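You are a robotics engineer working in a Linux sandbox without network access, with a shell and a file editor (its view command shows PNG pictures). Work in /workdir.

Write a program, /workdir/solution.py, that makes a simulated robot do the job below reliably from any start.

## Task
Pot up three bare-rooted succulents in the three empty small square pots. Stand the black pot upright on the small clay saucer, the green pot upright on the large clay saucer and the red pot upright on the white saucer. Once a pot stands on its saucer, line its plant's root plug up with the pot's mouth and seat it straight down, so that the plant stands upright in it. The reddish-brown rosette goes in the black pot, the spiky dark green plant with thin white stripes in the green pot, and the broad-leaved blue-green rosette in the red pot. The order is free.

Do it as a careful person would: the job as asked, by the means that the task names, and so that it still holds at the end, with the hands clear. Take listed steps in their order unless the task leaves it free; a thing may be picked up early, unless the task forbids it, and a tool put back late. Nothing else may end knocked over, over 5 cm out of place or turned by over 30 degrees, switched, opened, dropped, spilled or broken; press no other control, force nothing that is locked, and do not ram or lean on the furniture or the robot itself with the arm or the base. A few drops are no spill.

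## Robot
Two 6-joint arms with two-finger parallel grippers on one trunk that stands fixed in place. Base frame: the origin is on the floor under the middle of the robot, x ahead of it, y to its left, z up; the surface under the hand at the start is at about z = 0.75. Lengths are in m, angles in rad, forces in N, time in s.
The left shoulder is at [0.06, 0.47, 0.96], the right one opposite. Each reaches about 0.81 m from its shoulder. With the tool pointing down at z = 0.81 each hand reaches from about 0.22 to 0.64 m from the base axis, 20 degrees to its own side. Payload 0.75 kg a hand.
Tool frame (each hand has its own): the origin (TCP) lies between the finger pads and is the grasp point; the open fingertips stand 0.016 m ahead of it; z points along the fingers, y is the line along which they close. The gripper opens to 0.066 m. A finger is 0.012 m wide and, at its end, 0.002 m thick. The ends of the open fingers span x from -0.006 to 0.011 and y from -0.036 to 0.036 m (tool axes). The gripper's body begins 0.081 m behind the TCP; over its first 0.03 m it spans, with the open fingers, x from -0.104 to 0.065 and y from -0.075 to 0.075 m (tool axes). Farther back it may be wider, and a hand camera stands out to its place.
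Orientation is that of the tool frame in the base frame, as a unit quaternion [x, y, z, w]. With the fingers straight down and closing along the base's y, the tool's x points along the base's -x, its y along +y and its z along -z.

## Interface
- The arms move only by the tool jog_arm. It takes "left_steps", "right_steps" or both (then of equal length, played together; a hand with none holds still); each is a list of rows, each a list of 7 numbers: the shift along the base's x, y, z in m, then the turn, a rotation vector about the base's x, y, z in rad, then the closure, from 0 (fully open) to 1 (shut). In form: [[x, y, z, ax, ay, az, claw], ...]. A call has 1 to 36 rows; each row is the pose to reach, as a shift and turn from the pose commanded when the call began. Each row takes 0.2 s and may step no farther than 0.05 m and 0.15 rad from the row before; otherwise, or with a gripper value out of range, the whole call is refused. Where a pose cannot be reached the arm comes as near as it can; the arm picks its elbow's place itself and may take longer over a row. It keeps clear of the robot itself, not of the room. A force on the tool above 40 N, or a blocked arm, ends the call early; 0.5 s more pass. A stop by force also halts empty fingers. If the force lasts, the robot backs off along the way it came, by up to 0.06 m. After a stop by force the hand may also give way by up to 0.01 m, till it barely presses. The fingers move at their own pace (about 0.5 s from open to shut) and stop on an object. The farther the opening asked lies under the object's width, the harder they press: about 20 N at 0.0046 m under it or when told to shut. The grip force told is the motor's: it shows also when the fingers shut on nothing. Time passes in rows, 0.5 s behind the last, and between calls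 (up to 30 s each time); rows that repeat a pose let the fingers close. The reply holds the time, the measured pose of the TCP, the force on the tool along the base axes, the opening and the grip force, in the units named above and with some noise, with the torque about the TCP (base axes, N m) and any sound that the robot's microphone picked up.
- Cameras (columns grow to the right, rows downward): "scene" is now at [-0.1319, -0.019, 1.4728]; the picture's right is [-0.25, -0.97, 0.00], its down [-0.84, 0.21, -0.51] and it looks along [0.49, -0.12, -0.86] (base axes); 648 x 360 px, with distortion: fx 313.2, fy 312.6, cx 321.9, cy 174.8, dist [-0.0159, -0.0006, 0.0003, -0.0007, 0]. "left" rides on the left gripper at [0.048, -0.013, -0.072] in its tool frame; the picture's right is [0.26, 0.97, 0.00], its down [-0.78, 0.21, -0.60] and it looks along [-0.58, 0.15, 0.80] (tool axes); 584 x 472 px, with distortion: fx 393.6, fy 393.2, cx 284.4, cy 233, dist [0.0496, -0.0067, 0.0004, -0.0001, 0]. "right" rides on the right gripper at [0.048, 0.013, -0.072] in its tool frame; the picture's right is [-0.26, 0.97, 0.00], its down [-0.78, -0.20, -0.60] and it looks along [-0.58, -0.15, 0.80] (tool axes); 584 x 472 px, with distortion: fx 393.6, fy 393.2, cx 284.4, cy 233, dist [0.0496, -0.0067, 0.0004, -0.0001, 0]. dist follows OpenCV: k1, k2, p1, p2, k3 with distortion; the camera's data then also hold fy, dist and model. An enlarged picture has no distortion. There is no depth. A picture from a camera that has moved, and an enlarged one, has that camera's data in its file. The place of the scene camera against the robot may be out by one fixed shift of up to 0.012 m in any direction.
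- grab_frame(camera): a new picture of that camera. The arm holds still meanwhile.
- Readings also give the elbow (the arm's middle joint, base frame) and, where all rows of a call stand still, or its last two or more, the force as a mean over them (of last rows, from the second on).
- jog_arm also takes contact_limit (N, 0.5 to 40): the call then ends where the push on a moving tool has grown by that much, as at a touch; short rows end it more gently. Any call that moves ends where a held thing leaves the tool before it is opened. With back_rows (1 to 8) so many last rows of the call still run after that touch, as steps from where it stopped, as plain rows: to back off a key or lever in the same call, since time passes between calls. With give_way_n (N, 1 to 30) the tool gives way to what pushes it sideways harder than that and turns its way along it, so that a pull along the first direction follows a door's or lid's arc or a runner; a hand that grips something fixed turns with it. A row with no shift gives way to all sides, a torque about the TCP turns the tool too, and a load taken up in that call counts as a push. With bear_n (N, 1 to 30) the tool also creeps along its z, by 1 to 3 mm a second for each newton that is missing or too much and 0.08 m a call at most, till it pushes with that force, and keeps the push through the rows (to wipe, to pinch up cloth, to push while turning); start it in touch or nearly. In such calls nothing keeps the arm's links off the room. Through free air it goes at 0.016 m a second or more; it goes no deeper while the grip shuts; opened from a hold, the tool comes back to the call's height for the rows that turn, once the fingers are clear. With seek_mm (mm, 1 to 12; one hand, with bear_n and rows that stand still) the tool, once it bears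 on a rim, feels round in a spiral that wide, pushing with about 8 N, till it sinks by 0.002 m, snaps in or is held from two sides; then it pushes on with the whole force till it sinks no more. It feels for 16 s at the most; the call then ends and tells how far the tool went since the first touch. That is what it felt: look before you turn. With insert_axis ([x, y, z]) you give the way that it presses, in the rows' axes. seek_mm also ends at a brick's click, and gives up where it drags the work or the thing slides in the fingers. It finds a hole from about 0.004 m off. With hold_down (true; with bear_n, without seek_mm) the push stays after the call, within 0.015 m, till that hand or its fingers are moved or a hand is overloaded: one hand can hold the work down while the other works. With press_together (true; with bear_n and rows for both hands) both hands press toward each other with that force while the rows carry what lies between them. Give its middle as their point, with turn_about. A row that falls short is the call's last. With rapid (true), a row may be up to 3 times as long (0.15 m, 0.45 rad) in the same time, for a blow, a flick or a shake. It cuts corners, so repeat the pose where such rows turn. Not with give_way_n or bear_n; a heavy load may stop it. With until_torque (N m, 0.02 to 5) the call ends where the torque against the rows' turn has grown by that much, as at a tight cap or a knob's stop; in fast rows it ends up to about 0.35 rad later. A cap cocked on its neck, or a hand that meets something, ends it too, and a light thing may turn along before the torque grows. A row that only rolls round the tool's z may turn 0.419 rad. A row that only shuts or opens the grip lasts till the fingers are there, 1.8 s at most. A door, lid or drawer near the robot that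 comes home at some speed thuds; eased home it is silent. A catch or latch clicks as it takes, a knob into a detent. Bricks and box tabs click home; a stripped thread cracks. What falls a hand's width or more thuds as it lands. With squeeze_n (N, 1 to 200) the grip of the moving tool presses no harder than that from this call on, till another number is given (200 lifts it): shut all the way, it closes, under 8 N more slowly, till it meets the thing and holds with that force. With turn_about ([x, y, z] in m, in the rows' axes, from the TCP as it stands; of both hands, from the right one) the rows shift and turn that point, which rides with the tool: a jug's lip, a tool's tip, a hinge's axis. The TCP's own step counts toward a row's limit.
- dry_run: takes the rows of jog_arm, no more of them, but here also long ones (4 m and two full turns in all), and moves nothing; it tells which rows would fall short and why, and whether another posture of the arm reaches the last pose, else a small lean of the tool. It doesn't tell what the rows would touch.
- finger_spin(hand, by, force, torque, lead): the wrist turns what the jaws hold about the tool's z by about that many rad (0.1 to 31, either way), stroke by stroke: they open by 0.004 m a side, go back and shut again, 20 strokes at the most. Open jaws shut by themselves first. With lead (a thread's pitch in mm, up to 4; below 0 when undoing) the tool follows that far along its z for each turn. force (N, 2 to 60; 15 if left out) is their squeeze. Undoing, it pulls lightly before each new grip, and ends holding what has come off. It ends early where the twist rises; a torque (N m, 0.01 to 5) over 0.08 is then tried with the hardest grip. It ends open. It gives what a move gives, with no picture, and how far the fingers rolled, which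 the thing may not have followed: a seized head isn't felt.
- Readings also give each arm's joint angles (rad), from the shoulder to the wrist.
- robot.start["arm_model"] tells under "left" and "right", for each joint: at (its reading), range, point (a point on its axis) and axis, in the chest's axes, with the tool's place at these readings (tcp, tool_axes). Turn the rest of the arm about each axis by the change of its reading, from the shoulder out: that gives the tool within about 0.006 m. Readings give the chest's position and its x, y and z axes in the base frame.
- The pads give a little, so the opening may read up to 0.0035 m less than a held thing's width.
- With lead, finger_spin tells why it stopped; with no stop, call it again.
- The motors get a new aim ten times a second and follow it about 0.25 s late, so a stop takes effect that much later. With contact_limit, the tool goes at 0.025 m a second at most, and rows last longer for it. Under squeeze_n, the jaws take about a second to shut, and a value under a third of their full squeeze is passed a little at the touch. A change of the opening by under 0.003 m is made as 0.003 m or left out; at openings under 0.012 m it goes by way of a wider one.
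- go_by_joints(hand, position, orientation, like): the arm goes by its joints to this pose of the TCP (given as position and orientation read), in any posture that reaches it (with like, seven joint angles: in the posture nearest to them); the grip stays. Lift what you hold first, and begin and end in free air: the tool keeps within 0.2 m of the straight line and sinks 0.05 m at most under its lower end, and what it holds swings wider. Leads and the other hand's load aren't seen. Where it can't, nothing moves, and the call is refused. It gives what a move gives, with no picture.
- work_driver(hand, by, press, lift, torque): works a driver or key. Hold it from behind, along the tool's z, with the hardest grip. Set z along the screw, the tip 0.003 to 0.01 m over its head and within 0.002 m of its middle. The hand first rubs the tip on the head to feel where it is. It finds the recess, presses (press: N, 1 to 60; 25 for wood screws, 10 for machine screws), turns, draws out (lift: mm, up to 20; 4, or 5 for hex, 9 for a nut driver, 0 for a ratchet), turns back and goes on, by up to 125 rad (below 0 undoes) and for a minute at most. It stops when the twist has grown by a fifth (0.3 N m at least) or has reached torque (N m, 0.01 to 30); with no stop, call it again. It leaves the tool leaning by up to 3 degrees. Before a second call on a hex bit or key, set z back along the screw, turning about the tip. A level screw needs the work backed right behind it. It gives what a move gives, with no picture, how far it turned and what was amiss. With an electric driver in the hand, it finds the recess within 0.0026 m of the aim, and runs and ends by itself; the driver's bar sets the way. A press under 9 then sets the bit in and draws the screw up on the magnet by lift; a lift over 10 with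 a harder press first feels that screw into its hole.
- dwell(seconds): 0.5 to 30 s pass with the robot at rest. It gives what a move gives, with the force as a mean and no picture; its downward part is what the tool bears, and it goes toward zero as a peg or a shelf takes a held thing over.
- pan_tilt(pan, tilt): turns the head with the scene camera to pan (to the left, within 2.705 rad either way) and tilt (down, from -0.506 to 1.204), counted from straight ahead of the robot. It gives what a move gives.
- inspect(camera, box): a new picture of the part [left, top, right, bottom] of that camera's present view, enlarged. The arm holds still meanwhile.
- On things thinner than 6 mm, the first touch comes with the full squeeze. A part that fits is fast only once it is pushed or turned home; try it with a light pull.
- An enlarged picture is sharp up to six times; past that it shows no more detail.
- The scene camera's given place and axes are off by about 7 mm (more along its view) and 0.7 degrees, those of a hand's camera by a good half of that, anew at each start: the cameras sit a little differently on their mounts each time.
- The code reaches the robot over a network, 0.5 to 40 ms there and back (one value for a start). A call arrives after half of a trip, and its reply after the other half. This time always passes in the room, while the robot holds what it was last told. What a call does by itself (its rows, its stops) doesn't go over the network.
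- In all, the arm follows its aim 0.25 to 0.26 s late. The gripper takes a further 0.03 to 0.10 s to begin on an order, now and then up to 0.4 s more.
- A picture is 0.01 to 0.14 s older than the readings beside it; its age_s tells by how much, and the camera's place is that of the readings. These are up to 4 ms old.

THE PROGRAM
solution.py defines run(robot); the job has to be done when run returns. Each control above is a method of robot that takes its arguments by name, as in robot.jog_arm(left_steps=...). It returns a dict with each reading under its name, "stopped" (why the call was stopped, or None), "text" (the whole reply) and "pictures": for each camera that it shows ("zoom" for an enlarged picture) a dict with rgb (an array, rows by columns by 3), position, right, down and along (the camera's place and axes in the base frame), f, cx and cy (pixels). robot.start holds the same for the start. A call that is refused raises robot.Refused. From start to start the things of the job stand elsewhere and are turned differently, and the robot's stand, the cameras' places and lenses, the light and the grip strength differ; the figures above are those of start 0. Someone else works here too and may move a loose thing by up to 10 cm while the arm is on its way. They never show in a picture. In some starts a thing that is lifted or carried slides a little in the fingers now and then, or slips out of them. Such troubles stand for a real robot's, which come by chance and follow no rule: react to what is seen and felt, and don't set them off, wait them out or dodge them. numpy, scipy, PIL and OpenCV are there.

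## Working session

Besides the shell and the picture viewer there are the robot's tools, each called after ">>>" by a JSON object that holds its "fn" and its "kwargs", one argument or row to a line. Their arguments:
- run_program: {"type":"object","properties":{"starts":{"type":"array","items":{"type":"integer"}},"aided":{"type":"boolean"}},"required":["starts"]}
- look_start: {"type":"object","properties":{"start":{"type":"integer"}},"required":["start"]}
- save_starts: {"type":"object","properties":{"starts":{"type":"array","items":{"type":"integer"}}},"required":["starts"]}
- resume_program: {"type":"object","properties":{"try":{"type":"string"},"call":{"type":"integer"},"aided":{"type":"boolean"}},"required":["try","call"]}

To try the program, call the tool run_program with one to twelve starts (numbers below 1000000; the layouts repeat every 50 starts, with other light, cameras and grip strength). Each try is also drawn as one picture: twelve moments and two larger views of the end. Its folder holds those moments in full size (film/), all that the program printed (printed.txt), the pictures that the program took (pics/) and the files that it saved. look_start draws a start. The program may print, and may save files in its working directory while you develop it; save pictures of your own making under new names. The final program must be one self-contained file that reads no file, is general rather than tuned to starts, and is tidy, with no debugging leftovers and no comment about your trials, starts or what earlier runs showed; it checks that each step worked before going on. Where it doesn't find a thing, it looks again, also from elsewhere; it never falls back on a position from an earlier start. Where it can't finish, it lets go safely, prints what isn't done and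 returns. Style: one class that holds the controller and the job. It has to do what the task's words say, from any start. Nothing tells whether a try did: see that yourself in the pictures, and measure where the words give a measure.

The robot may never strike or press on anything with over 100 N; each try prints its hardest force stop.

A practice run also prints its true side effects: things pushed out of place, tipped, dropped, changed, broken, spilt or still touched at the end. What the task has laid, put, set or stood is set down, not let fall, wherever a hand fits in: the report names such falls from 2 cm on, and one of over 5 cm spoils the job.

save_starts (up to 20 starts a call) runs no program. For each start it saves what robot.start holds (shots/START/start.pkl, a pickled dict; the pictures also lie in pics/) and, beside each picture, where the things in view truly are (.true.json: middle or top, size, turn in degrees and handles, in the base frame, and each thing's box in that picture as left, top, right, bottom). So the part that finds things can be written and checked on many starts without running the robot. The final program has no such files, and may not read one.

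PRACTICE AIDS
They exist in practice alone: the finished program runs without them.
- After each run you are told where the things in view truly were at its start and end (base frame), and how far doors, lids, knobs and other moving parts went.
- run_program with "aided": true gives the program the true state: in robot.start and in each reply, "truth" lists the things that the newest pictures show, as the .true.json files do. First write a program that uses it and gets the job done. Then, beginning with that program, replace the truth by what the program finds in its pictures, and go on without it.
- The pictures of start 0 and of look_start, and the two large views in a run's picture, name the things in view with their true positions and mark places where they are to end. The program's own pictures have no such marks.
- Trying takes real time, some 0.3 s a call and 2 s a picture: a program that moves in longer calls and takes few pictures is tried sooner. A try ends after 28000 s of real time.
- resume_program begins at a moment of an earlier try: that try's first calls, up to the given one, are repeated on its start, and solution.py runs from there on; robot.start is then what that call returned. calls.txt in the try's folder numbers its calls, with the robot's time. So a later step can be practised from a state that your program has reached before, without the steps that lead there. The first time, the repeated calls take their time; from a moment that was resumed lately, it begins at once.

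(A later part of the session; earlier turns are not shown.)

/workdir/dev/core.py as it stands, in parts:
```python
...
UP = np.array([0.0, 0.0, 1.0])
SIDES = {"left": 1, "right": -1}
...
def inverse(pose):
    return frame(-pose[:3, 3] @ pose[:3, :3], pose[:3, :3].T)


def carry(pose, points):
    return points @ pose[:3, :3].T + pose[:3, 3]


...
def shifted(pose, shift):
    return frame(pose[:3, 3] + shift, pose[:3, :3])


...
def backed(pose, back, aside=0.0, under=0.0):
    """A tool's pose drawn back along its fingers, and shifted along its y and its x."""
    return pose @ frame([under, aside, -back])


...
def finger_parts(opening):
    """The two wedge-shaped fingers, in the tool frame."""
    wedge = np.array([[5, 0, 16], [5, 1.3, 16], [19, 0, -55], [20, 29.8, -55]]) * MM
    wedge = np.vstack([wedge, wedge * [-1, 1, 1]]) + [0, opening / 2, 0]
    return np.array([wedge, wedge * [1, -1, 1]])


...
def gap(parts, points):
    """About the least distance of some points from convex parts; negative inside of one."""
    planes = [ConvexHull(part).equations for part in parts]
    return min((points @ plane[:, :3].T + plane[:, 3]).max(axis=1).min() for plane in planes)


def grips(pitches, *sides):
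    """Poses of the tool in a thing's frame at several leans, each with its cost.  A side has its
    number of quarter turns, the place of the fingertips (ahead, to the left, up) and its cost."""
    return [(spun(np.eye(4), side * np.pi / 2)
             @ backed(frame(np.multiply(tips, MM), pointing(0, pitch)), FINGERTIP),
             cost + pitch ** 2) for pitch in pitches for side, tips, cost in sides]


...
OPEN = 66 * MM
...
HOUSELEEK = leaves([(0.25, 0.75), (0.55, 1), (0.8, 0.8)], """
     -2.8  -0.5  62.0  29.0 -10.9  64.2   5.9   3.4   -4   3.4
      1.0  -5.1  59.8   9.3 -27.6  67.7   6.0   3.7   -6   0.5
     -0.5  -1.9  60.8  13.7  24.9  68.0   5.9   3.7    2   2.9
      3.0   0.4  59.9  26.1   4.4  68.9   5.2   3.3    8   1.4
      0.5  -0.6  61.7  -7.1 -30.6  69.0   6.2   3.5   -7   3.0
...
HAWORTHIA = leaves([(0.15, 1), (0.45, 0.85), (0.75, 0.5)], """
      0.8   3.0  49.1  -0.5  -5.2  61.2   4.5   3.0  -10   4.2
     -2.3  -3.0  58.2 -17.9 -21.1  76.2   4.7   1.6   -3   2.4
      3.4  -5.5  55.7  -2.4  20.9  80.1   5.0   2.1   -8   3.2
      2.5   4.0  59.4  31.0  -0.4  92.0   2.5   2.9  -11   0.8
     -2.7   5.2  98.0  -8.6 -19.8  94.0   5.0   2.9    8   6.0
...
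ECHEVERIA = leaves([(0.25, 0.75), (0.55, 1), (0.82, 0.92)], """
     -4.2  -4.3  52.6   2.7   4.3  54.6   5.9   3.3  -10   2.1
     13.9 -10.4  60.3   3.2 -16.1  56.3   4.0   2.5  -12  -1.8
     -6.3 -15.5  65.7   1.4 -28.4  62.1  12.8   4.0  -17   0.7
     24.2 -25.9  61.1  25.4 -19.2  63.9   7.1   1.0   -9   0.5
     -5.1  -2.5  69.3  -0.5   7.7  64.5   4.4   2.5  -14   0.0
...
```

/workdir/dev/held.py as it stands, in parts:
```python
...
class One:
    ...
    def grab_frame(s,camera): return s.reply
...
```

```bash
cd /workdir && cat dev/held.py tmp/t20.py tmp/t27.py dev/lg.py; ls runs | tail -25
```

```text
"""replay the carries of recorded runs with the present watch: python3 dev/held.py RUNS"""
import sys,glob,pickle,os,time; sys.path.insert(0,'/workdir/dev')
from core import *
import core
from multiprocessing import Pool
from snaptest import restore
cv2.setNumThreads(1)
class One:
    def __init__(s,st): s.start=st
    def grab_frame(s,camera): return s.reply
    def inspect(s,camera,box): return s.reply
def decode(r):
    r=dict(r); r['pictures']={c:dict(q,rgb=cv2.imdecode(q['rgb'],1)) for c,q in r['pictures'].items()}; return r
def episodes(run):
    st,calls=pickle.load(open(run+'/tap.pkl','rb')); S=pickle.load(open(run+'/snaps.pkl','rb')); rb=One(st); p=Potter(rb); E=[]
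    for k,e in enumerate(S):
        held=lambda e:any(h for b,kn,h in e['things'])
        if k and held(e) and not held(S[k-1]): E.append([S[k-1],e])
        elif held(e): E[-1].append(e)
    return p,rb,calls,E
def truth(calls,n,name):
    for m in range(n,max(n-4,0),-1):
        for t in calls[m-1][2].get('truth',[]):
            if t['name']==TRUE[name] and calls[m-1][0]=='jog_arm': return t
CEN={'reddish rosette':.043,'spiky plant':.053,'blue-green rosette':.047}
def one(run):
    p,rb,calls,E=episodes(run); out=[]; core.TUNE[:]=eval(os.environ.get('TUNE','core.TUNE'))
    fo=p.follow
    def follow(v,t): p.n=fo(v,t); return p.n
    p.follow=follow
    for ep in E:
        t=next(t for t in p.things if t.name==ep[0]['names'][0])
        if not t.leafy or len(ep)<5: continue
        restore(p,ep[0]); arm=p.arms[ep[0]['hand']]; W={e['call']:e for e in ep}; rows=[]
        for n in range(ep[0]['call'],ep[-1]['call']+1):
            name,kw,r=calls[n-1]
            if name=='jog_arm':
                p.read(r)
                if not t.held_by: p.assume(t,p.pose(t),SLIDE,arm)
            elif n in W:
                rb.reply=decode(r); p.n=0
                try: p.watch(arm,*[x for nm in W[n]['names'] for x in p.things if x.name==nm])
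                except Setback: p.n=-1
                tr,sup=truth(calls,n,t.name),truth(calls,n,t.support.name)
                if tr and t.held_by:
                    pose=p.pose(t); c=carry(pose,np.array([*(-np.array(OFF[TRUE[t.name]])),CEN[t.name]]))-tr['centre']-(p.pose(t.support)[:3,3]-true_pose(sup)[:3,3] if sup else 0)
                    sa=truth(calls,n,t.support.support.name); E=lambda x,q:(p.pose(x)[:2,3]-true_pose(q)[:2,3])*1e3 if q else np.full(2,np.nan)
                    rows.append((p.n,tr['tilt'],np.degrees(lean(pose))-tr['tilt'],*(c*1e3),*(E(t.support,sup)-E(t.support.support,sa))))
            elif name=='inspect':
                rb.reply=decode(r); v=p.picture('scene',[0,0,1,1]); [p.track(v,x) for x in (t.support.support,t.support)+(t,)*bool(os.environ.get('SCENE'))]
        out.append((os.path.basename(run),t.name,np.array(rows)))
    return out
if __name__=='__main__':
    R=sum(Pool(2).map(one,sorted(sum([glob.glob('/workdir/runs/'+a) for a in sys.argv[1:]],[]))),[])
    A=np.array([[abs(r[-2,2]),np.hypot(*r[-2,3:5]),abs(r[-2,5])] for _,_,r in R])
    for (run,name,r),a in zip(R,A):
        if a[0]>3 or a[1]>3 or r[:,0].min()<0: print(run[:3],run[-3:],name[:4],*['| %d t%d %+.0f (%.0f %.0f %.0f) p(%.0f %.0f)'%tuple(x) for x in r])
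    for k in CEN: print(k,np.round(np.mean([r[-2,3:] for _,n,r in R if n==k],0),1),np.round(np.std([r[-2,3:] for _,n,r in R if n==k],0),1))
    print(len(A),'tilt/xy/z p50,90,max',np.round(np.percentile(A,[50,90,100],axis=0).T,1).tolist())
"""what happens at each release: change of the support and thing by the opening and by the retreat"""
import sys,glob,pickle,re,numpy as np
N={'bP':'red houseleek nursery pot','gP':'zebra haworthia nursery pot','rP':'blue echeveria nursery pot','HOU':'red houseleek','HAW':'zebra haworthia','ECH':'blue echeveria'}
S={'black pot':'bP','green pot':'gP','red pot':'rP','reddish rosette':'HOU','spiky plant':'HAW','blue-green rosette':'ECH'}
SUP={'HOU':'bP','HAW':'gP','ECH':'rP'}
rows=[]
for run in sorted(glob.glob('/workdir/runs/'+sys.argv[1])):
    st,calls=pickle.load(open(run+'/tap.pkl','rb')); L=open(run+'/log.txt').read().split('\n')
    def tr(n,k):
        t=[t for t in calls[n-1][2].get('truth',[]) if t['name']==N[k]]
        return np.r_[np.array(t[0]['centre'][:2])*1e3,t[0]['foot_top_z'][0]*1e3,t[0]['yaw'],t[0]['tilt']] if t else np.full(5,np.nan)
    for i,l in enumerate(L):
        m=re.match(r'(\d+) PLACED (.*?) (left|right) cost \S+ side (\d) pitch (\S+)',l)
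        if not m: continue
        k=S[m[2]]; e=int(m[1]); a=[int(x.split()[0]) for x in L[:i] if ' RELEASE' in x][-1]
        o=SUP.get(k,k); f=lambda v:'%3.0f %3.0f %3.0f'%(v[0],v[1],v[3])
        g=[n for n in range(a+1,e+1) if calls[n-1][0]=='jog_arm']
        first=[int(x.split()[0]) for x in L[:i] if ' PLACE ' in x][-1]
        p0=[tr(n,o) for n in range(first,a+1) if np.isfinite(tr(n,o)[0])]
        rows.append((k,'%s %s s%s p%s w%.0f drop %2.0f tilt %2.0f | insert %s | '%(run[-2:],k,m[4],m[5],calls[a-1][2][m[3]+'_gripper_width']*1e3,tr(a,k)[2]-tr(e,k)[2],tr(a,k)[4],f(tr(a,o)-p0[0]) if k in SUP else '-')+' | '.join(f(tr(n,o)-tr(q,o)) for q,n in zip([a]+g,g))+' end tilt %.0f'%tr(e,k)[4]+' '+[x for x in L[:i] if ' RELEASE' in x][-1].split('}')[-1].replace('None','')[-24:]))
for k in (sys.argv[2:] or N):
    for kk,r in rows:
        if kk==k: print(r)
"""true tilt and yaw change at the grasp"""
import sys,glob,pickle,re,collections,numpy as np
S={'reddish rosette':'HOU','spiky plant':'HAW','blue-green rosette':'ECH'}
D=collections.defaultdict(list)
for run in sorted(sum([glob.glob('/workdir/runs/'+a) for a in sys.argv[1:]],[])):
    last=None
    for l in open(run+'/log.txt'):
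        m=re.match(r"(\d+) (PICK|PLACE) (.*?) (left|right) cost \S+ side (\d) pitch (\S+).*'yaw': (\S+), 'tilt': (\d+)",l)
        if not m or m[3] not in S: continue
        if m[2]=='PICK': last=float(m[7])
        else: D[S[m[3]],m[5]].append('%s/%.0f(%s)'%(m[8],(float(m[7])-last+180)%360-180,m[6][1:]))
for k in sorted(D): print(*k,*D[k])
"""compact log: python3 dev/lg.py RUN first last [what]"""
import sys,re,glob
run=glob.glob('/workdir/runs/'+sys.argv[1])[0]; a,b=int(sys.argv[2]),int(sys.argv[3]); what=sys.argv[4] if len(sys.argv)>4 else 'mv'
S={'small clay saucer':'sS','large clay saucer':'lS','white saucer':'wS','black pot':'bP','green pot':'gP','red pot':'rP','reddish rosette':'HOU','spiky plant':'HAW','blue-green rosette':'ECH','fingers':'F'}
last=None; out=''
for l in open(run+'/log.txt'):
    m=re.match(r'(\d+) ( *)(.*)',l)
    if not m: continue
    n,ind,t=int(m[1]),len(m[2]),m[3]
    if not a<=n<=b: continue
    for k,v in S.items(): t=t.replace(k,v)
    t=re.sub(r"\{'name': '[^']*', 'centre': (\[.*?\]), 'size': \[.*?\], 'yaw': (.*?), 'tilt': (.*?), 'foot_top_z': \[(.*?),.*",r"\1 yaw \2 tilt \3 foot \4",t); t=re.sub(' +',' ',t).replace('-0.0','0').replace('0.0 ','0 ').replace('|t0/0','').replace('[ ','[')
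    if ind>=4:
        if 'v' not in what: continue
        cam,k,rest=t.split(' ',2); out+=('\n%d %s%s:'%(n,cam[0],'' if int(k)==n else k) if (cam,k)!=last else ';')+' '+rest; last=(cam,k)
    elif ind==2:
        if 'm' in what: out+='\n%d '%n+t.replace('move ','').replace('left','L').replace('right','R'); last=None
    else: out+='\n%d '%n+t; last=None
print(out)
026_start72
026_start73
026_start74
026_start75
026_start76
027_start101
027_start104
027_start105
027_start108
027_start112
027_start117
027_start118
027_start119
027_start122
027_start127
027_start128
027_start129
028_start101
028_start104
028_start105
028_start108
028_start117
028_start122
028_start127
028_start129
```

```bash
cd /workdir && export OMP_NUM_THREADS=1 && python3 tmp/t20.py '02[678]*' HOU HAW ECH | cut -c1-150; python3 tmp/t27.py '019*' '026*'; python3 tmp/t27.py '027*' '028*'
```

```text
01 HOU s3 p0.05 w45 drop 18 tilt  3 | insert   2  -1   1 |  -2  -3   0 |   0   0   0 end tilt 0 
04 HOU s2 p0.05 w48 drop 17 tilt  1 | insert   0   0   0 |  -1   1   0 |   0   0   0 end tilt 0 
05 HOU s3 p0.05 w46 drop 16 tilt  1 | insert   0   0   0 |  -1  -7   3 |   1   1  -2 end tilt 0 
08 HOU s1 p0.05 w44 drop 21 tilt  2 | insert   0   0   1 |  -2  -4   0 |   0   0   0 end tilt 0 
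12 HOU s3 p0.05 w45 drop 20 tilt  1 | insert   1   0  -1 |  -4  -7   2 |   0  -2  -2 end tilt 0 
17 HOU s3 p0.05 w45 drop 18 tilt  2 | insert   1   0   0 |  -3 -10  -1 |   0   0   1 end tilt 0 
18 HOU s3 p0.05 w46 drop 17 tilt  1 | insert   0   0   1 |  -3  -9  12 |   0   0   0 end tilt 0 
19 HOU s3 p0.25 w44 drop 20 tilt  2 | insert   2  -1   2 |  -1  -2   2 |   0   1   1 end tilt 0 
22 HOU s2 p0.05 w44 drop 20 tilt  8 | insert   3  -1   3 |  -3  -8   0 |   0   0   0 end tilt 0 
27 HOU s1 p0.05 w44 drop 18 tilt  3 | insert   0   0  -1 |  -2  -5   0 |   0   0   0 end tilt 0 
28 HOU s3 p0.05 w46 drop 14 tilt  3 | insert   2  -1   1 |  -3  -5   3 |   2   1  -1 end tilt 0 
29 HOU s3 p0.25 w45 drop 21 tilt  0 | insert   0   0   0 |  -1   1   0 |   0   0   0 end tilt 0 
01 HOU s3 p0.05 w45 drop 21 tilt  2 | insert   0   0   0 |   0   1   0 |   0   0   0 end tilt 0  estdrop 20.9 tips 1.2
04 HOU s3 p0.05 w45 drop 23 tilt  3 | insert   1  -1  -1 |   1   0   1 |   0   0   0 end tilt 0  estdrop 21.8 tips 2.1
05 HOU s3 p0.05 w45 drop 19 tilt  1 | insert   0   0   0 |   0   1   0 |   0   0   0 end tilt 0  estdrop 19.4 tips 1.9
08 HOU s1 p0.05 w44 drop 23 tilt  2 | insert   0   0   0 |   0  -1   0 |   0   0   0 end tilt 0  estdrop 24.0 tips 3.3
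17 HOU s3 p0.05 w45 drop 22 tilt  1 | insert   0   0  -1 |   0   0   1 |   0   0   0 end tilt 0  estdrop 21.0 tips 2.7
22 HOU s3 p0.05 w45 drop 24 tilt  2 | insert   0   0   0 |   1   0  -1 |   0   0   0 end tilt 0  estdrop 23.0 tips 3.4
27 HOU s3 p0.05 w43 drop 23 tilt 11 | insert   4  12   3 |  -2  -5  -1 |   0   0   0 end tilt 0  estdrop 23.1 tips 0.2
29 HOU s3 p0.05 w45 drop 23 tilt  1 | insert   0   0   0 |  -1   1   0 |   0   0   0 end tilt 0  estdrop 23.7 tips 2.5
01 HAW s1 p0.60 w42 drop 18 tilt  2 | insert  -1   2   1 |  -8  -5   6 |   1  -5 -14 end tilt 0 
04 HAW s1 p0.45 w41 drop -75 tilt  4 | insert   0   0  -1 |   0   0   0 | -29 -30   0 end tilt 4 
05 HAW s1 p0.45 w41 drop 21 tilt  2 | insert   1   0   0 |  -8  -8   7 |  -1   2  -5 end tilt 0 
08 HAW s1 p0.60 w42 drop 15 tilt  2 | insert   0  -1  -3 |  -1   2  -1 |   0   0   0 end tilt 0 
12 HAW s3 p0.60 w41 drop 21 tilt  2 | insert  -1   0  -2 |   5   3   6 |   0   0   0 end tilt 0 
17 HAW s3 p0.45 w41 drop 19 tilt  3 | insert   0   0   1 | -18 -10  22 |  -1   1  -4 end tilt 0 
18 HAW s1 p0.45 w43 drop 14 tilt  2 | insert   1   0   1 |  -4  -5   0 |   1   3   1 end tilt 0 
19 HAW s3 p0.60 w41 drop 20 tilt  6 | insert   0   2   5 |  -7  -4  -2 |   0   0   0 end tilt 0 
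22 HAW s1 p0.45 w40 drop -79 tilt  2 | insert   0   0   0 |   0   1   0 | -26 -24   0 end tilt 2 
27 HAW s3 p0.45 w41 drop 22 tilt  3 | insert   0   0  -1 |   4  -3   1 |   0   0   0 end tilt 0 
28 HAW s3 p0.45 w41 drop 21 tilt  2 | insert   3  -1   4 |   2   1   1 |   0   0   0 end tilt 0 
29 HAW s3 p0.60 w41 drop 18 tilt  4 | insert  -2   2   0 | -11  -5   8 |   0   0   0 end tilt 0 
01 HAW s1 p0.60 w41 drop 26 tilt  1 | insert  -2   2   3 |   0   1   0 |   0   0   0 end tilt 0  estdrop 26.9 tips 3.4
04 HAW s1 p0.45 w41 drop 25 tilt  1 | insert   0  -1  -2 |  -3  -4   1 |   0   0   0 end tilt 0  estdrop 23.3 tips 2.3
05 HAW s1 p0.45 w41 drop 25 tilt  2 | insert   0   0   0 |   4  -4   4 |   0   0   0 end tilt 0  estdrop 28.1 tips 3.9
08 HAW s1 p0.60 w41 drop 22 tilt  5 | insert   0  -1  -1 |  11 -11  14 |  -4  -2  -9 end tilt 0  estdrop 26.8 tips 0.3
17 HAW s3 p0.45 w41 drop 29 tilt  2 | insert   0   0   0 |  -3  -7 -14 |   0   0   0 end tilt 0  estdrop 30.8 tips 3.2
22 HAW s1 p0.45 w41 drop 23 tilt  7 | insert   0   0   0 |  14 -10   3 |  -5  -3 -15 end tilt 0  estdrop 25.6 tips 1.4
27 HAW s3 p0.45 w41 drop 24 tilt  4 | insert   0   0   0 |   5  -3  -1 |   0   0   0 end tilt 0  estdrop 28.2 tips 2.4
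29 HAW s3 p0.45 w41 drop 39 tilt  6 | insert   0   0   0 |  22  15  -4 |   0   0   0 end tilt 81  estdrop 21.6 tips 3.3
01 ECH s2 p0.05 w44 drop -55 tilt  1 | insert   0   0  -1 |  -4   6  -1 |  -6  14   6 end tilt 11 
04 ECH s0 p0.05 w45 drop 24 tilt  1 | insert  -1   0   0 |   3  -7   5 |  -4   2   7 end tilt 0 
05 ECH s0 p0.05 w46 drop 16 tilt  4 | insert   3  -1  -5 |   0   3   3 |   0   0   0 end tilt 0 
08 ECH s0 p0.05 w44 drop -54 tilt  2 | insert   2   0   1 |   6 -12   5 |  -3 -11   2 end tilt 8 
12 ECH s2 p0.25 w46 drop 14 tilt  1 | insert   0   0   0 |   1   0  -3 |   0   0   0 end tilt 0 
17 ECH s0 p0.05 w45 drop 21 tilt  5 | insert   1  -1  -1 |   0   1  -1 |   0   0   0 end tilt 0 
18 ECH s0 p0.05 w48 drop 18 tilt  4 | insert   0   0   0 |  -2   2  -1 |   0   0   0 end tilt 0 
19 ECH s2 p0.05 w46 drop 23 tilt  2 | insert   0   0   0 |  -3   4  -8 |   0   0   0 end tilt 0 
22 ECH s0 p0.25 w47 drop 20 tilt  2 | insert   0   0   0 |  -4   4   8 |   0   0   0 end tilt 0 
27 ECH s2 p0.05 w44 drop -53 tilt  1 | insert   0   0   0 |  -3  13   4 |  -9   8   0 end tilt 9 
28 ECH s0 p0.05 w46 drop 24 tilt  1 | insert   1   0   0 |   1  -3 -12 |   0   0   0 end tilt 0 
29 ECH s2 p0.05 w44 drop -64 tilt  3 | insert  -2   1  -2 |  -4   9   6 | -13   7   0 end tilt 11 
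01 ECH s0 p0.05 w44 drop 19 tilt 12 | insert -12 -13  -1 |   5   3 -10 |   0   0   1 end tilt 0  estdrop 21.6 tips 2.2
04 ECH s0 p0.05 w45 drop 28 tilt  1 | insert   0   0   0 |  -1   2   1 |   0   0   0 end tilt 0  estdrop 25.1 tips 2.0
05 ECH s0 p0.05 w47 drop 24 tilt  2 | insert   0   0   0 |   1  -1   2 |   0   0   0 end tilt 0  estdrop 23.6 tips 2.4
08 ECH s0 p0.05 w44 drop 28 tilt  2 | insert   0   0   0 |   2   1   2 |   0   0   0 end tilt 0  estdrop 26.4 tips 3.8
17 ECH s0 p0.05 w45 drop 19 tilt 10 | insert   2  -6  -4 |  -2   6   5 |   0   0   0 end tilt 0  estdrop 31.0 tips 2.7
22 ECH s0 p0.05 w46 drop 24 tilt  0 | insert   0   0   0 |   1  -1   0 |   0   0   0 end tilt 0  estdrop 24.8 tips 2.6
27 ECH s2 p0.05 w44 drop 22 tilt  7 | insert  -2   3  -1 |   3  -3   0 |   0   0   0 end tilt 0  estdrop 24.4 tips 2.1
29 ECH s2 p0.05 w44 drop 30 tilt  1 | insert   0   0   0 |   2  -1   1 |   0   0   0 end tilt 0  estdrop 33.2 tips 3.2
ECH 0 0/1(.05) 0/0(.05) 6/-1(.05) 2/0(.05) 14/-5(.05) 1/1(.05) 0/0(.05) 0/0(.25) 0/0(.05) 0/1(.05) 0/-1(.05) 2/0(.05)
ECH 2 4/-2(.05) 0/0(.05)
HAW 1 1/4(.45) 1/2(.45) 1/2(.45) 1/2(.45) 0/-1(.60) 2/2(.45) 1/2(.45)
HAW 2 0/0(.45) 0/0(.45)
HAW 3 0/0(.45) 0/1(.45) 1/-1(.45) 0/0(.45)
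HOU 1 0/0(.05) 0/0(.05)
HOU 2 0/0(.25) 0/0(.25)
HOU 3 0/-1(.05) 0/0(.05) 0/0(.05) 0/0(.05) 0/1(.25) 0/0(.25) 0/0(.05) 0/-1(.05)
ECH 0 8/-7(.05) 6/-5(.05) 2/-4(.05) 7/-6(.05) 8/-6(.05) 4/-1(.05) 3/-2(.25) 4/-1(.05) 7/-6(.05) 8/-7(.05) 6/-2(.05) 6/-5(.05) 7/-4(.05) 5/-2(.05)
ECH 2 8/-6(.05) 1/-1(.25) 6/-4(.05) 9/-5(.05) 9/-6(.05) 9/-6(.05) 9/-6(.05)
HAW 1 0/0(.60) 2/1(.45) 2/1(.45) 1/0(.60) 1/6(.45) 1/2(.45) 0/0(.60) 2/1(.45) 2/2(.45) 1/0(.60) 2/2(.45)
HAW 3 0/-1(.60) 1/-1(.45) 1/0(.60) 0/1(.45) 0/0(.45) 0/-1(.45) 1/0(.45) 0/0(.60) 0/-1(.45) 1/-1(.45) 0/-1(.45) 0/1(.45) 0/0(.45)
HOU 1 1/-2(.05) 12/-4(.05) 5/-5(.05) 1/-1(.05) 1/-1(.05)
HOU 2 0/1(.05) 3/-3(.05)
HOU 3 0/0(.05) 0/0(.05) 0/-1(.05) 0/0(.05) 0/-1(.05) 0/0(.25) 1/-3(.25) 1/-4(.25) 0/-1(.05) 0/-1(.25) 0/0(.05) 0/0(.05) 0/0(.05) 0/-1(.05) 0/-1(.05) 0/0(.05) 0/0(.05)
```

```bash
cd /workdir && export OMP_NUM_THREADS=1 && cat > tmp/t30.py <<'E'
import sys; sys.path.insert(0,'dev')
from core import *
def pts(P):
    p=P.reshape(-1,3); out=[p]
    for part in P:
        h=ConvexHull(part); tri=part[h.simplices]
        for w in ([1/3,1/3,1/3],[.5,.5,0],[0,.5,.5],[.5,0,.5]): out.append(np.einsum('k,nkd->nd',np.array(w),tri))
    return np.vstack(out)
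for name,P,sides,pitches in (('HAW',HAWORTHIA,[(1,(-5,0,37)),(3,(-6,1,37)),(1,(0,-4,39)),(1,(0,0,39)),(3,(0,0,39))],(.45,.6,.75)),('HOU',HOUSELEEK,[(0,(2,-2.5,40)),(1,(-2,-2,40)),(2,(-2,2,40)),(3,(0,2,40))],(.05,.25)),('ECH',ECHEVERIA,[(0,(0,-4.5,41)),(2,(-2,3,41))],(.05,.25))):
    L=pts(P)
    for side,tips in sides:
        for pitch in pitches:
            G=grips([pitch],(side,tips,0))[0][0]
            pick=min(gap(finger_parts(OPEN),carry(inverse(backed(G,b)),L)) for b in np.arange(0,.06,.005))
            G0=grips([pitch],(side,(tips[0],0,tips[2]),0))[0][0]
            closed=gap(finger_parts(.044),carry(inverse(G0),L))
            lo=carry(G0,finger_parts(.044))[...,2].min(); R=shifted(G0,UP*(.0575-lo))
            row=[min(gap(finger_parts(w),carry(inverse(backed(R,b)),L)) for b in np.arange(0,.06,.005)) for w in (.046,.050,.055,.060,.066)]
            row2=[gap(finger_parts(w),carry(inverse(R),L)) for w in (.046,.050,.055,.060,.066)]
            print(name,side,tips,pitch,'pick %.1f closed %.1f drop %.0f'%(pick*1e3,closed*1e3,(.0575-lo)*1e3),'at release',np.array(row2)*1e3,'retreat',np.array(row)*1e3)
E
python3 dev/mk.py; python3 tmp/t30.py
```

```text
HAW 1 (-5, 0, 37) 0.45 pick 6.9 closed -1.8 drop 23 at release [-0.8  0.4  1.3  2.3  3.4] retreat [-0.8  0.4  1.3  2.3  3.4]
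HAW 1 (-5, 0, 37) 0.6 pick 9.2 closed -1.8 drop 23 at release [-0.8  1.2  3.   4.1  6.1] retreat [-0.8  1.2  3.   4.1  6.1]
HAW 1 (-5, 0, 37) 0.75 pick 9.2 closed 1.4 drop 24 at release [-0.8  1.2  3.7  5.6  7.1] retreat [-0.8  1.2  3.7  5.6  7.1]
HAW 3 (-6, 1, 37) 0.45 pick 11.0 closed 5.3 drop 23 at release [3.  4.  5.1 5.4 7. ] retreat [3.  4.  5.1 5.4 7. ]
HAW 3 (-6, 1, 37) 0.6 pick 14.1 closed 9.1 drop 23 at release [4.6 4.9 5.8 7.6 8.4] retreat [4.6 4.9 5.8 7.6 8.4]
HAW 3 (-6, 1, 37) 0.75 pick 17.0 closed 11.8 drop 24 at release [4.8 6.3 6.6 7.7 9.6] retreat [4.8 6.3 6.6 7.7 9.6]
HAW 1 (0, -4, 39) 0.45 pick 3.7 closed -1.8 drop 21 at release [-3.2 -2.7 -1.7 -0.6  1.1] retreat [-3.2 -2.7 -1.7 -0.6  1.1]
HAW 1 (0, -4, 39) 0.6 pick 5.2 closed -1.8 drop 21 at release [-1.5 -0.7  1.3  1.4  3.4] retreat [-1.5 -0.7  1.3  1.4  3.4]
HAW 1 (0, -4, 39) 0.75 pick 5.2 closed -1.1 drop 22 at release [-0.8  0.9  2.   3.8  5.2] retreat [-0.8  0.9  2.   3.8  5.2]
HAW 1 (0, 0, 39) 0.45 pick 3.7 closed -1.8 drop 21 at release [-3.2 -2.7 -1.7 -0.6  1.1] retreat [-3.2 -2.7 -1.7 -0.6  1.1]
HAW 1 (0, 0, 39) 0.6 pick 7.9 closed -1.8 drop 21 at release [-1.5 -0.7  1.3  1.4  3.4] retreat [-1.5 -0.7  1.3  1.4  3.4]
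HAW 1 (0, 0, 39) 0.75 pick 9.2 closed -1.1 drop 22 at release [-0.8  0.9  2.   3.8  5.2] retreat [-0.8  0.9  2.   3.8  5.2]
HAW 3 (0, 0, 39) 0.45 pick 6.5 closed 2.3 drop 21 at release [-0.6 -0.   1.1  2.   3.4] retreat [-0.6 -0.   1.1  2.   3.4]
HAW 3 (0, 0, 39) 0.6 pick 10.6 closed 5.5 drop 21 at release [0.9 2.1 2.7 4.  5.4] retreat [0.9 2.1 2.7 4.  5.4]
HAW 3 (0, 0, 39) 0.75 pick 13.0 closed 8.3 drop 22 at release [1.8 2.6 4.4 5.4 6.9] retreat [1.8 2.6 4.4 5.4 6.9]
HOU 0 (2, -2.5, 40) 0.05 pick 3.7 closed -5.4 drop 18 at release [-2.2 -1.7 -1.   1.2  2.4] retreat [-2.2 -1.7 -1.   1.2  2.4]
HOU 0 (2, -2.5, 40) 0.25 pick 3.7 closed -5.9 drop 19 at release [-2.2 -2.7 -1.2 -0.6  2.4] retreat [-2.2 -2.7 -1.2 -0.6  2.4]
HOU 1 (-2, -2, 40) 0.05 pick 6.0 closed -4.6 drop 18 at release [-1.4 -0.6  0.9  2.2  4. ] retreat [-1.4 -0.6  0.9  2.2  4. ]
HOU 1 (-2, -2, 40) 0.25 pick 6.0 closed -4.6 drop 19 at release [-1.9 -1.5  0.7  1.   4. ] retreat [-1.9 -1.5  0.7  1.   4. ]
HOU 2 (-2, 2, 40) 0.05 pick 4.3 closed -4.7 drop 18 at release [-2.3 -1.3 -0.2  1.5  2.6] retreat [-2.3 -1.3 -0.2  1.5  2.6]
HOU 2 (-2, 2, 40) 0.25 pick 5.9 closed -5.6 drop 19 at release [-2.4 -2.3 -0.1  1.7  4.5] retreat [-2.4 -2.3 -0.1  1.7  4.5]
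HOU 3 (0, 2, 40) 0.05 pick 6.0 closed -4.1 drop 18 at release [-2.6 -1.1  1.4  3.4  5.1] retreat [-2.6 -1.1  1.4  3.4  5.1]
HOU 3 (0, 2, 40) 0.25 pick 7.0 closed -4.1 drop 19 at release [-2.4 -1.1  1.4  3.4  6.4] retreat [-2.4 -1.1  1.4  3.4  6.4]
ECH 0 (0, -4.5, 41) 0.05 pick 3.8 closed -5.8 drop 17 at release [-3.7 -2.3 -1.9 -0.7  2. ] retreat [-3.7 -2.3 -1.9 -0.7  2. ]
ECH 0 (0, -4.5, 41) 0.25 pick 3.8 closed -5.9 drop 18 at release [-4.1 -2.2 -1.9 -1.   0.6] retreat [-4.1 -2.2 -1.9 -1.   0.6]
ECH 2 (-2, 3, 41) 0.05 pick 3.5 closed -4.9 drop 17 at release [-2.7 -1.8 -1.4 -0.1  2.3] retreat [-2.7 -1.8 -1.4 -0.1  2.3]
ECH 2 (-2, 3, 41) 0.25 pick 5.1 closed -3.7 drop 18 at release [-1.7 -1.3 -1.4  1.1  2.5] retreat [-1.7 -1.3 -1.4  1.1  2.5]
```

```bash
cd /workdir && for r in 117 105 104 127; do grep -B1 -A3 "RELEASE.*'zebra haworthia'" runs/028_start$r/log.txt | cut -c1-200; done; cat dev/x5.py | head -60; cat dev/x6.py
```

```text
213   move left [-1.4 -0.2 -6. ] err [ 1.7 -1.1  4.3 -0.5 -0.6  0.2] w 40.5
213 RELEASE {'name': 'zebra haworthia', 'centre': [0.307, 0.058, 0.804], 'size': [0.063, 0.061, 0.106], 'yaw': 53.0, 'tilt': 4, 'foot_top_z': [0.749, 0.86], 'call': 212} estdrop 3.5 tips -23.0
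214 GRIP 0.0 65.7
215   move left [-33.2  23.2  75.8] err [-1.5  2.6 -4.   0.3  0.3 -0.5] w 65.7
215 SURVEY
--
249   move left [ 0.3 -2.2 -6.8] err [ 0.1 -0.3  1.6  0.1 -0.  -0. ] w 41.4
249 RELEASE {'name': 'zebra haworthia', 'centre': [0.305, 0.061, 0.804], 'size': [0.063, 0.061, 0.106], 'yaw': 54.0, 'tilt': 1, 'foot_top_z': [0.75, 0.858], 'call': 248} estdrop 0.6 tips -20.8
250 GRIP 0.0 66.0
251   move left [-32.5  22.4  76.3] err [-0.1 -1.9  0.4 -0.5 -0.2 -0.3] w 66.0
251 SURVEY
--
282   move left [-0.4 -0.9 -5.1] err [-0.3 -0.7  0.3 -0.1 -0.2 -0.2] w 40.8
282 RELEASE {'name': 'zebra haworthia', 'centre': [0.455, 0.061, 0.844], 'size': [0.063, 0.061, 0.106], 'yaw': 43.0, 'tilt': 2, 'foot_top_z': [0.79, 0.898], 'call': 281} estdrop 30.8 tips 3.2
283 GRIP 0.0 65.7
284   move left [-29.3  31.1  74.6] err [ 2.  -0.5  2.3 -0.2 -0.7 -0.2] w 65.7
284 PLACED spiky plant left cost 1.52 side 3 pitch 0.45 rel yaw -0 {'name': 'zebra haworthia', 'centre': [0.447, 0.056, 0.814], 'size': [0.063, 0.061, 0.106], 'yaw': 32.0, 'tilt': 0, 'foot_top_z': [0.
225   move left [-0.2 -0.4 -5.9] err [-0.9  0.2  0.8  0.   0.2  0.1] w 41.2
225 RELEASE {'name': 'zebra haworthia', 'centre': [0.446, 0.048, 0.841], 'size': [0.063, 0.061, 0.106], 'yaw': -135.0, 'tilt': 2, 'foot_top_z': [0.786, 0.896], 'call': 224} estdrop 28.1 tips 3.9
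226 GRIP 0.0 66.0
227   move left [-25.1  25.6  78.1] err [ 0.3 -2.1  0.8 -0.3 -0.2 -0.2] w 66.0
227 PLACED spiky plant left cost 0.56 side 1 pitch 0.45 rel yaw 1 {'name': 'zebra haworthia', 'centre': [0.45, 0.045, 0.814], 'size': [0.063, 0.061, 0.106], 'yaw': -131.0, 'tilt': 0, 'foot_top_z': [0.
218   move right [ 1.4  0.1 -3. ] err [-1.  -1.7 -0.8 -0.3 -0.2  0. ] w 41.0
218 RELEASE {'name': 'zebra haworthia', 'centre': [0.43, -0.076, 0.84], 'size': [0.063, 0.061, 0.106], 'yaw': -46.0, 'tilt': 1, 'foot_top_z': [0.786, 0.895], 'call': 217} estdrop 23.3 tips 2.3
219 GRIP 0.0 66.0
220   move right [-28.5 -26.5  76.6] err [-0.7  0.9  1.8  0.3 -0.1  0.2] w 66.0
220 PLACED spiky plant right cost 0.65 side 1 pitch 0.45 rel yaw -2 {'name': 'zebra haworthia', 'centre': [0.429, -0.076, 0.814], 'size': [0.063, 0.061, 0.106], 'yaw': -45.0, 'tilt': 0, 'foot_top_z': 
230   move left [-0.7  0.  -4. ] err [-0.   0.7 -0.6  0.1  0.2  0. ] w 40.9
230 RELEASE {'name': 'zebra haworthia', 'centre': [0.425, -0.006, 0.841], 'size': [0.063, 0.061, 0.106], 'yaw': 50.0, 'tilt': 4, 'foot_top_z': [0.785, 0.897], 'call': 229} estdrop 28.2 tips 2.4
231 GRIP 0.0 65.9
232   move left [-28.3  20.8  78.4] err [ 0.7 -1.1  5.5 -0.7 -0.6  0.2] w 65.9
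232 PLACED spiky plant left cost 0.56 side 3 pitch 0.45 rel yaw 13 {'name': 'zebra haworthia', 'centre': [0.426, -0.009, 0.814], 'size': [0.063, 0.061, 0.106], 'yaw': 49.0, 'tilt': 0, 'foot_top_z': [0
def run(robot):
    robot = Tap(robot); p = Spy(robot); views = []
    out = open('trials.txt', 'w')
    def truth(t): return robot.truth[TRUE[t.name]]
    def sync(things):
        for t in things:
            if TRUE[t.name] in robot.truth: p.assume(t, true_pose(truth(t)), [.0005, .0005, .0003, .002, .002, .008])
    def look(arm, t):
        sync([t]); v = p.picture(arm.name); p.track(v, arm.fingers)
        for o in p.things:
            if o.known and (o is not t or not t.name.startswith('blue')): p.track(v, o)
        views.append((len(robot.calls), inverse(p.eye(v)) @ true_pose(truth(t)), inverse(p.eye(v)) @ p.tool(arm), arm.opening, truth(t)))
    try:
        for arm in p.arms.values(): p.park(arm)
        p.read(robot.pan_tilt(pan=0.0, tilt=0.93)); p.overview = p.picture('scene'); sync(p.things)
        key = tuple(round(v, 2) for v in truth(p.things[8])['centre'][:2])
        P4 = (.05, .25, .45, .6)
        def L(sides, pitches, *tips): return [(s, pi, tip) for s in sides for pi in pitches for tip in tips]
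        plans = {(.29, .23): (6, L([2], P4, (0, 0, 40), (0, 0, 46)) + L([0], [.6], (0, 0, 42), (0, 0, 48))),
                 (.5, .33): (6, L([0], (.05, .45), (0, 2, 42), (0, -2, 42), (0, 4, 42), (0, -4, 42)) + L([0], (.05, .45), (0, 6, 42), (0, -6, 42))),
                 (.29, .31): (6, L([2], (.25, .45), (0, 2, 42), (0, -2, 42), (0, 4, 42), (0, -4, 42)) + L([2], (.25, .45), (0, 6, 42), (0, -6, 42))),
                 (.45, .33): (7, L([2], P4[1:], (0, 0, 38), (0, 0, 41)) + L([1, 3], P4[2:], (0, 0, 40))),
                 (.27, .31): (7, L([0], (.05, .45), (0, 2, 38), (0, -2, 38), (0, 4, 38), (0, -4, 38)) + L([0], (.05, .45), (0, 6, 38), (0, -6, 38))),
                 (.33, .39): (7, L([2], (.25, .45), (0, 2, 38), (0, -2, 38), (0, 4, 38), (0, -4, 38)) + L([2], (.25, .45), (0, 6, 38), (0, -6, 38))),
                 (.31, .3): (8, L([2], P4[1:3], (0, -2, 38), (0, -2, 42)) + L([1, 3], P4[:3], (0, 0, 38)) + L([3, 2], P4[3:], (0, 0, 38))),
                 (.31, .31): (8, L([0], (.05, .45), (0, 0, 40), (0, -4, 40), (0, 2, 40), (0, -6, 40)) + L([0], (.05, .45), (0, 4, 40), (0, -8, 40))),
                 (.36, .31): (8, L([1], (.05, .45), (2, 0, 40), (-2, 0, 40), (4, 0, 40), (-4, 0, 40)) + L([1], (.05, .45), (6, 0, 40), (-6, 0, 40)))}
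        k, T = plans[min(plans, key=lambda q: np.hypot(*np.subtract(q, truth(p.things[8])['centre'][:2])))]; t = p.things[k]; print(t.name, file=out)
        last = None
        for spec in T:
            g = grips((*spec, 0))[0][0]; sync(p.things); P = p.pose(t) @ g
            cost, arm = min(((strain(a.links, P) + strain(a.links, backed(P, .09)) - .5*(a is last), a) for a in p.arms.values()), key=lambda e: e[0])
            if cost > 2 or p.room([P, backed(P, .04)], but=(t.name,)) < .008: print(spec, 'skipped', file=out, flush=True); continue
            if last and last is not arm: p.park(last)
            last = arm; clear = t.points[:, 2].max() - g[2, 3] + FINGERTIP + .014
            try:
                if np.abs(between(p.tool(arm), backed(P, clear))[3:]).max() > .5:
                    p.travel(arm, backed(P, clear + .04, under=.03)); look(arm, t); sync([t]); look(arm, t)
                    p.travel(arm, backed(p.pose(t) @ g, clear + .01))
                p.settle(arm, backed(p.pose(t) @ g, clear), .003); look(arm, t); a = truth(t)
                if a['tilt'] > 20: print('tipped', file=out); break
                p.move(arm, p.pose(t) @ g, .012); b = truth(t)
                if b['tilt'] > 5: print(spec, 'TILT on the way down', b['tilt'], file=out); p.move(arm, backed(p.tool(arm), clear), .012); continue
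                p.settle(arm, p.pose(t) @ g); look(arm, t); b = truth(t); miss = mmdeg(between(true_pose(a) @ g, p.tool(arm)))[:3] @ true_pose(a)[:3, :3]
                p.grip(arm, 1.0); w = arm.opening; c = truth(t); P = p.tool(arm); rel = lambda: mmdeg(between(inverse(g), inverse(p.tool(arm)) @ true_pose(truth(t))))[:3]
                p.move(arm, shifted(P, .015*UP), .012); d = truth(t); r0 = rel()
                p.move(arm, shifted(P, [.02, 0, .018])); p.move(arm, shifted(P, [0, 0, .015])); e = truth(t); r1 = rel(); w2 = arm.opening
                p.move(arm, P, .008); p.grip(arm, 0.0); f = truth(t)
                p.move(arm, backed(p.tool(arm), clear), .02); h = truth(t)
                dd = lambda u, v: '%.0fmm %+.0f° t%d' % (np.hypot(*np.subtract(u['centre'], v['centre'])[:2])*1e3, np.degrees(wrap(np.radians(v['yaw']-u['yaw']))), v['tilt'])
                print(len(robot.calls), spec, miss, 'w %.1f %.1f' % (w*1e3, w2*1e3), '| down', dd(a, b), '| grip', dd(b, c), '| lift t%d t%d' % (d['tilt'], e['tilt']), r1, '| off', dd(c, f), '| up', dd(f, h), file=out, flush=True)
            except Setback as s:
                print(spec, s, file=out, flush=True); p.grip(arm, 0.0); p.move(arm, backed(p.tool(arm), .08))
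    finally: robot.save(); pickle.dump(views, open('views.pkl', 'wb'))
def run(robot):
    robot = Tap(robot); p = Spy(robot); out = open('trials.txt', 'w')
    def truth(t): return robot.truth[TRUE[t.name]]
    try:
        p.survey()
        for k, deeper in ((3, 0), (7, .010), (6, 0), (8, .010), (5, 0), (7, 0)):
            t = p.things[k]
            if not t.known or truth(t)['tilt'] > 5: continue
            keep = t.grips; t.grips = [(shifted(g, -deeper*UP), c) for g, c in keep]
            if k > 5 and not p.in_place(t.support): sup = t.support; t.support = p.things[k-6]
            plan = p.plan(t); t.grips = keep
            if k > 5: t.support = sup
            if plan.cost > 5: continue
            arm = plan.arm
            try:
                p.pick(plan); A = p.tool(arm); B = shifted(A, [.01, 0, .05]); last = {}; t0 = robot.calls[-2][2]['time_s']
                print(t.name, 'deeper', deeper, 'call', len(robot.calls), 'w %.1f' % (arm.opening*1e3), 'tilt', truth(t)['tilt'], file=out, flush=True)
                for i in range(24):
                    p.move(arm, (B, A)[i % 2], .02); r = robot.calls[-1][2]
                    v = np.r_[(np.array(truth(t)['centre']) - r[arm.name+'_position'])*1e3, truth(t)['tilt'], arm.opening*1e3]
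                    if i % 2 in last and np.abs(v - last[i % 2]).max() > 2.5: print('   JUMP', i, '%.0fs' % (r['time_s']-t0), v - last[i % 2], r[arm.name+'_finger_force'], file=out, flush=True)
                    last[i % 2] = v
                p.settle(arm, p.over(arm, plan.origin, 0)); p.release(arm, plan.origin)
            except Setback as s:
                print('   ', len(robot.calls), t.name, str(s)[:80], file=out, flush=True); p.back_out(plan)
            p.survey((t.name,))
    finally: robot.save()
```

```bash
cd /workdir && cat > dev/x7.py <<'E'
def run(robot):
    hand = min(SIDES, key=lambda h: robot.start[h + '_gripper_width']); w0 = robot.start[hand + '_gripper_width']
    def show(tag, r):
        T = {t['name']: t for t in r['truth'] if 'centre' in t}
        print(tag, '%.1f' % (r[hand + '_gripper_width']*1e3), np.round(r[hand + '_position'], 4), *[(T[n]['centre'], T[n]['yaw'], T[n]['tilt']) for n in ('zebra haworthia', 'zebra haworthia nursery pot') if n in T])
    show('start', robot.start); robot.grab_frame(camera=hand)
    for w in (.041, .044, .047, .051, .055, .060, .066):
        r = robot.jog_arm(**{hand + '_steps': [[0]*6 + [1 - w/.066]]*3}); show(w, r)
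    robot.grab_frame(camera=hand)
E
python3 dev/mk.py dev/x7.py
```

```text
(no output)
```

>>> {"fn": "resume_program", "kwargs": {
  "try": "028_start117",
  "call": 282,
  "aided": true
}}

```text
start 117: the program ran to its end; ended at 505 s after 9 calls; force stops 0; side effects: none; picture: runs/029_start117/film.png
truly, at the start (base frame, m): red houseleek nursery pot middle [0.366, 0.202, 0.779], turned -160.0 degrees; pot saucer top [0.42, 0.305, 0.758], turned -9.0 degrees; zebra haworthia nursery pot middle [0.246, -0.043, 0.779], turned 13.0 degrees; clay saucer top [0.452, 0.062, 0.758], turned 90.0 degrees; blue echeveria nursery pot middle [0.259, -0.26, 0.779], turned -120.0 degrees; saucer top [0.435, -0.212, 0.754], turned -12.0 degrees; red houseleek middle [0.272, 0.305, 0.793], turned 25.0 degrees; pot spare top [0.366, 0.202, 0.753], turned -160.0 degrees; zebra haworthia middle [0.306, 0.058, 0.803], turned 52.0 degrees; blue echeveria middle [0.25, -0.151, 0.797], turned -65.0 degrees; pot red top [0.259, -0.26, 0.753], turned -120.0 degrees; white saucer middle [0.435, -0.212, 0.761], turned -12.0 degrees; clay saucer middle [0.452, 0.062, 0.764], turned 90.0 degrees; plant saucer middle [0.42, 0.305, 0.76], turned -9.0 degrees; green echeveria middle [0.655, -0.181, 0.801], turned -89.0 degrees; metal scoop middle [0.545, 0.3, 0.771], turned 82.0 degrees
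truly, at the end (base frame, m): red houseleek nursery pot middle [0.42, 0.304, 0.787], turned -114.0 degrees; pot saucer top [0.42, 0.305, 0.758], turned -9.0 degrees; zebra haworthia nursery pot middle [0.448, 0.052, 0.787], turned 36.0 degrees; clay saucer top [0.452, 0.062, 0.758], turned 90.0 degrees; blue echeveria nursery pot middle [0.434, -0.21, 0.783], turned -145.0 degrees; saucer top [0.435, -0.212, 0.754], turned -12.0 degrees; red houseleek middle [0.422, 0.305, 0.804], turned 66.0 degrees; pot spare top [0.42, 0.304, 0.761], turned -114.0 degrees; zebra haworthia middle [0.451, 0.053, 0.814], turned 36.0 degrees; pot spare top [0.448, 0.052, 0.761], turned 36.0 degrees; blue echeveria middle [0.438, -0.212, 0.804], turned 35.0 degrees; pot red top [0.434, -0.21, 0.757], turned -145.0 degrees; clay saucer middle [0.452, 0.062, 0.764], turned 90.0 degrees; potting mix tub middle [0.625, 0.085, 0.785], turned -90.0 degrees; plant saucer middle [0.42, 0.305, 0.76], turned -9.0 degrees; metal scoop middle [0.545, 0.3, 0.771], turned 82.0 degrees
truly, parts that move: plant mister trigger turns from 0 (shut) to 20 (open) degrees: -0 at the start, -0 to -0 on the way, -0 at the end
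start 40.8 [0.4 0.1 0.8] ([0.455, 0.061, 0.844], 43.0, 2) ([0.449, 0.062, 0.787], 45.0, 0)
0.041 40.8 [0.4 0.1 0.8] ([0.451, 0.053, 0.814], 36.0, 0) ([0.448, 0.052, 0.787], 36.0, 0)
0.044 43.8 [0.4 0.1 0.8] ([0.451, 0.053, 0.814], 36.0, 0) ([0.448, 0.052, 0.787], 36.0, 0)
0.047 46.8 [0.4 0.1 0.8] ([0.451, 0.053, 0.814], 36.0, 0) ([0.448, 0.052, 0.787], 36.0, 0)
0.051 50.7 [0.4 0.1 0.8] ([0.451, 0.053, 0.814], 36.0, 0) ([0.448, 0.052, 0.787], 36.0, 0)
0.055 54.6 [0.4 0.1 0.8] ([0.451, 0.053, 0.814], 36.0, 0) ([0.448, 0.052, 0.787], 36.0, 0)
0.06 59.7 [0.4 0.1 0.8] ([0.451, 0.053, 0.814], 36.0, 0) ([0.448, 0.052, 0.787], 36.0, 0)
0.066 65.7 [0.4 0.1 0.8] ([0.451, 0.053, 0.814], 36.0, 0) ([0.448, 0.052, 0.787], 36.0, 0)
```

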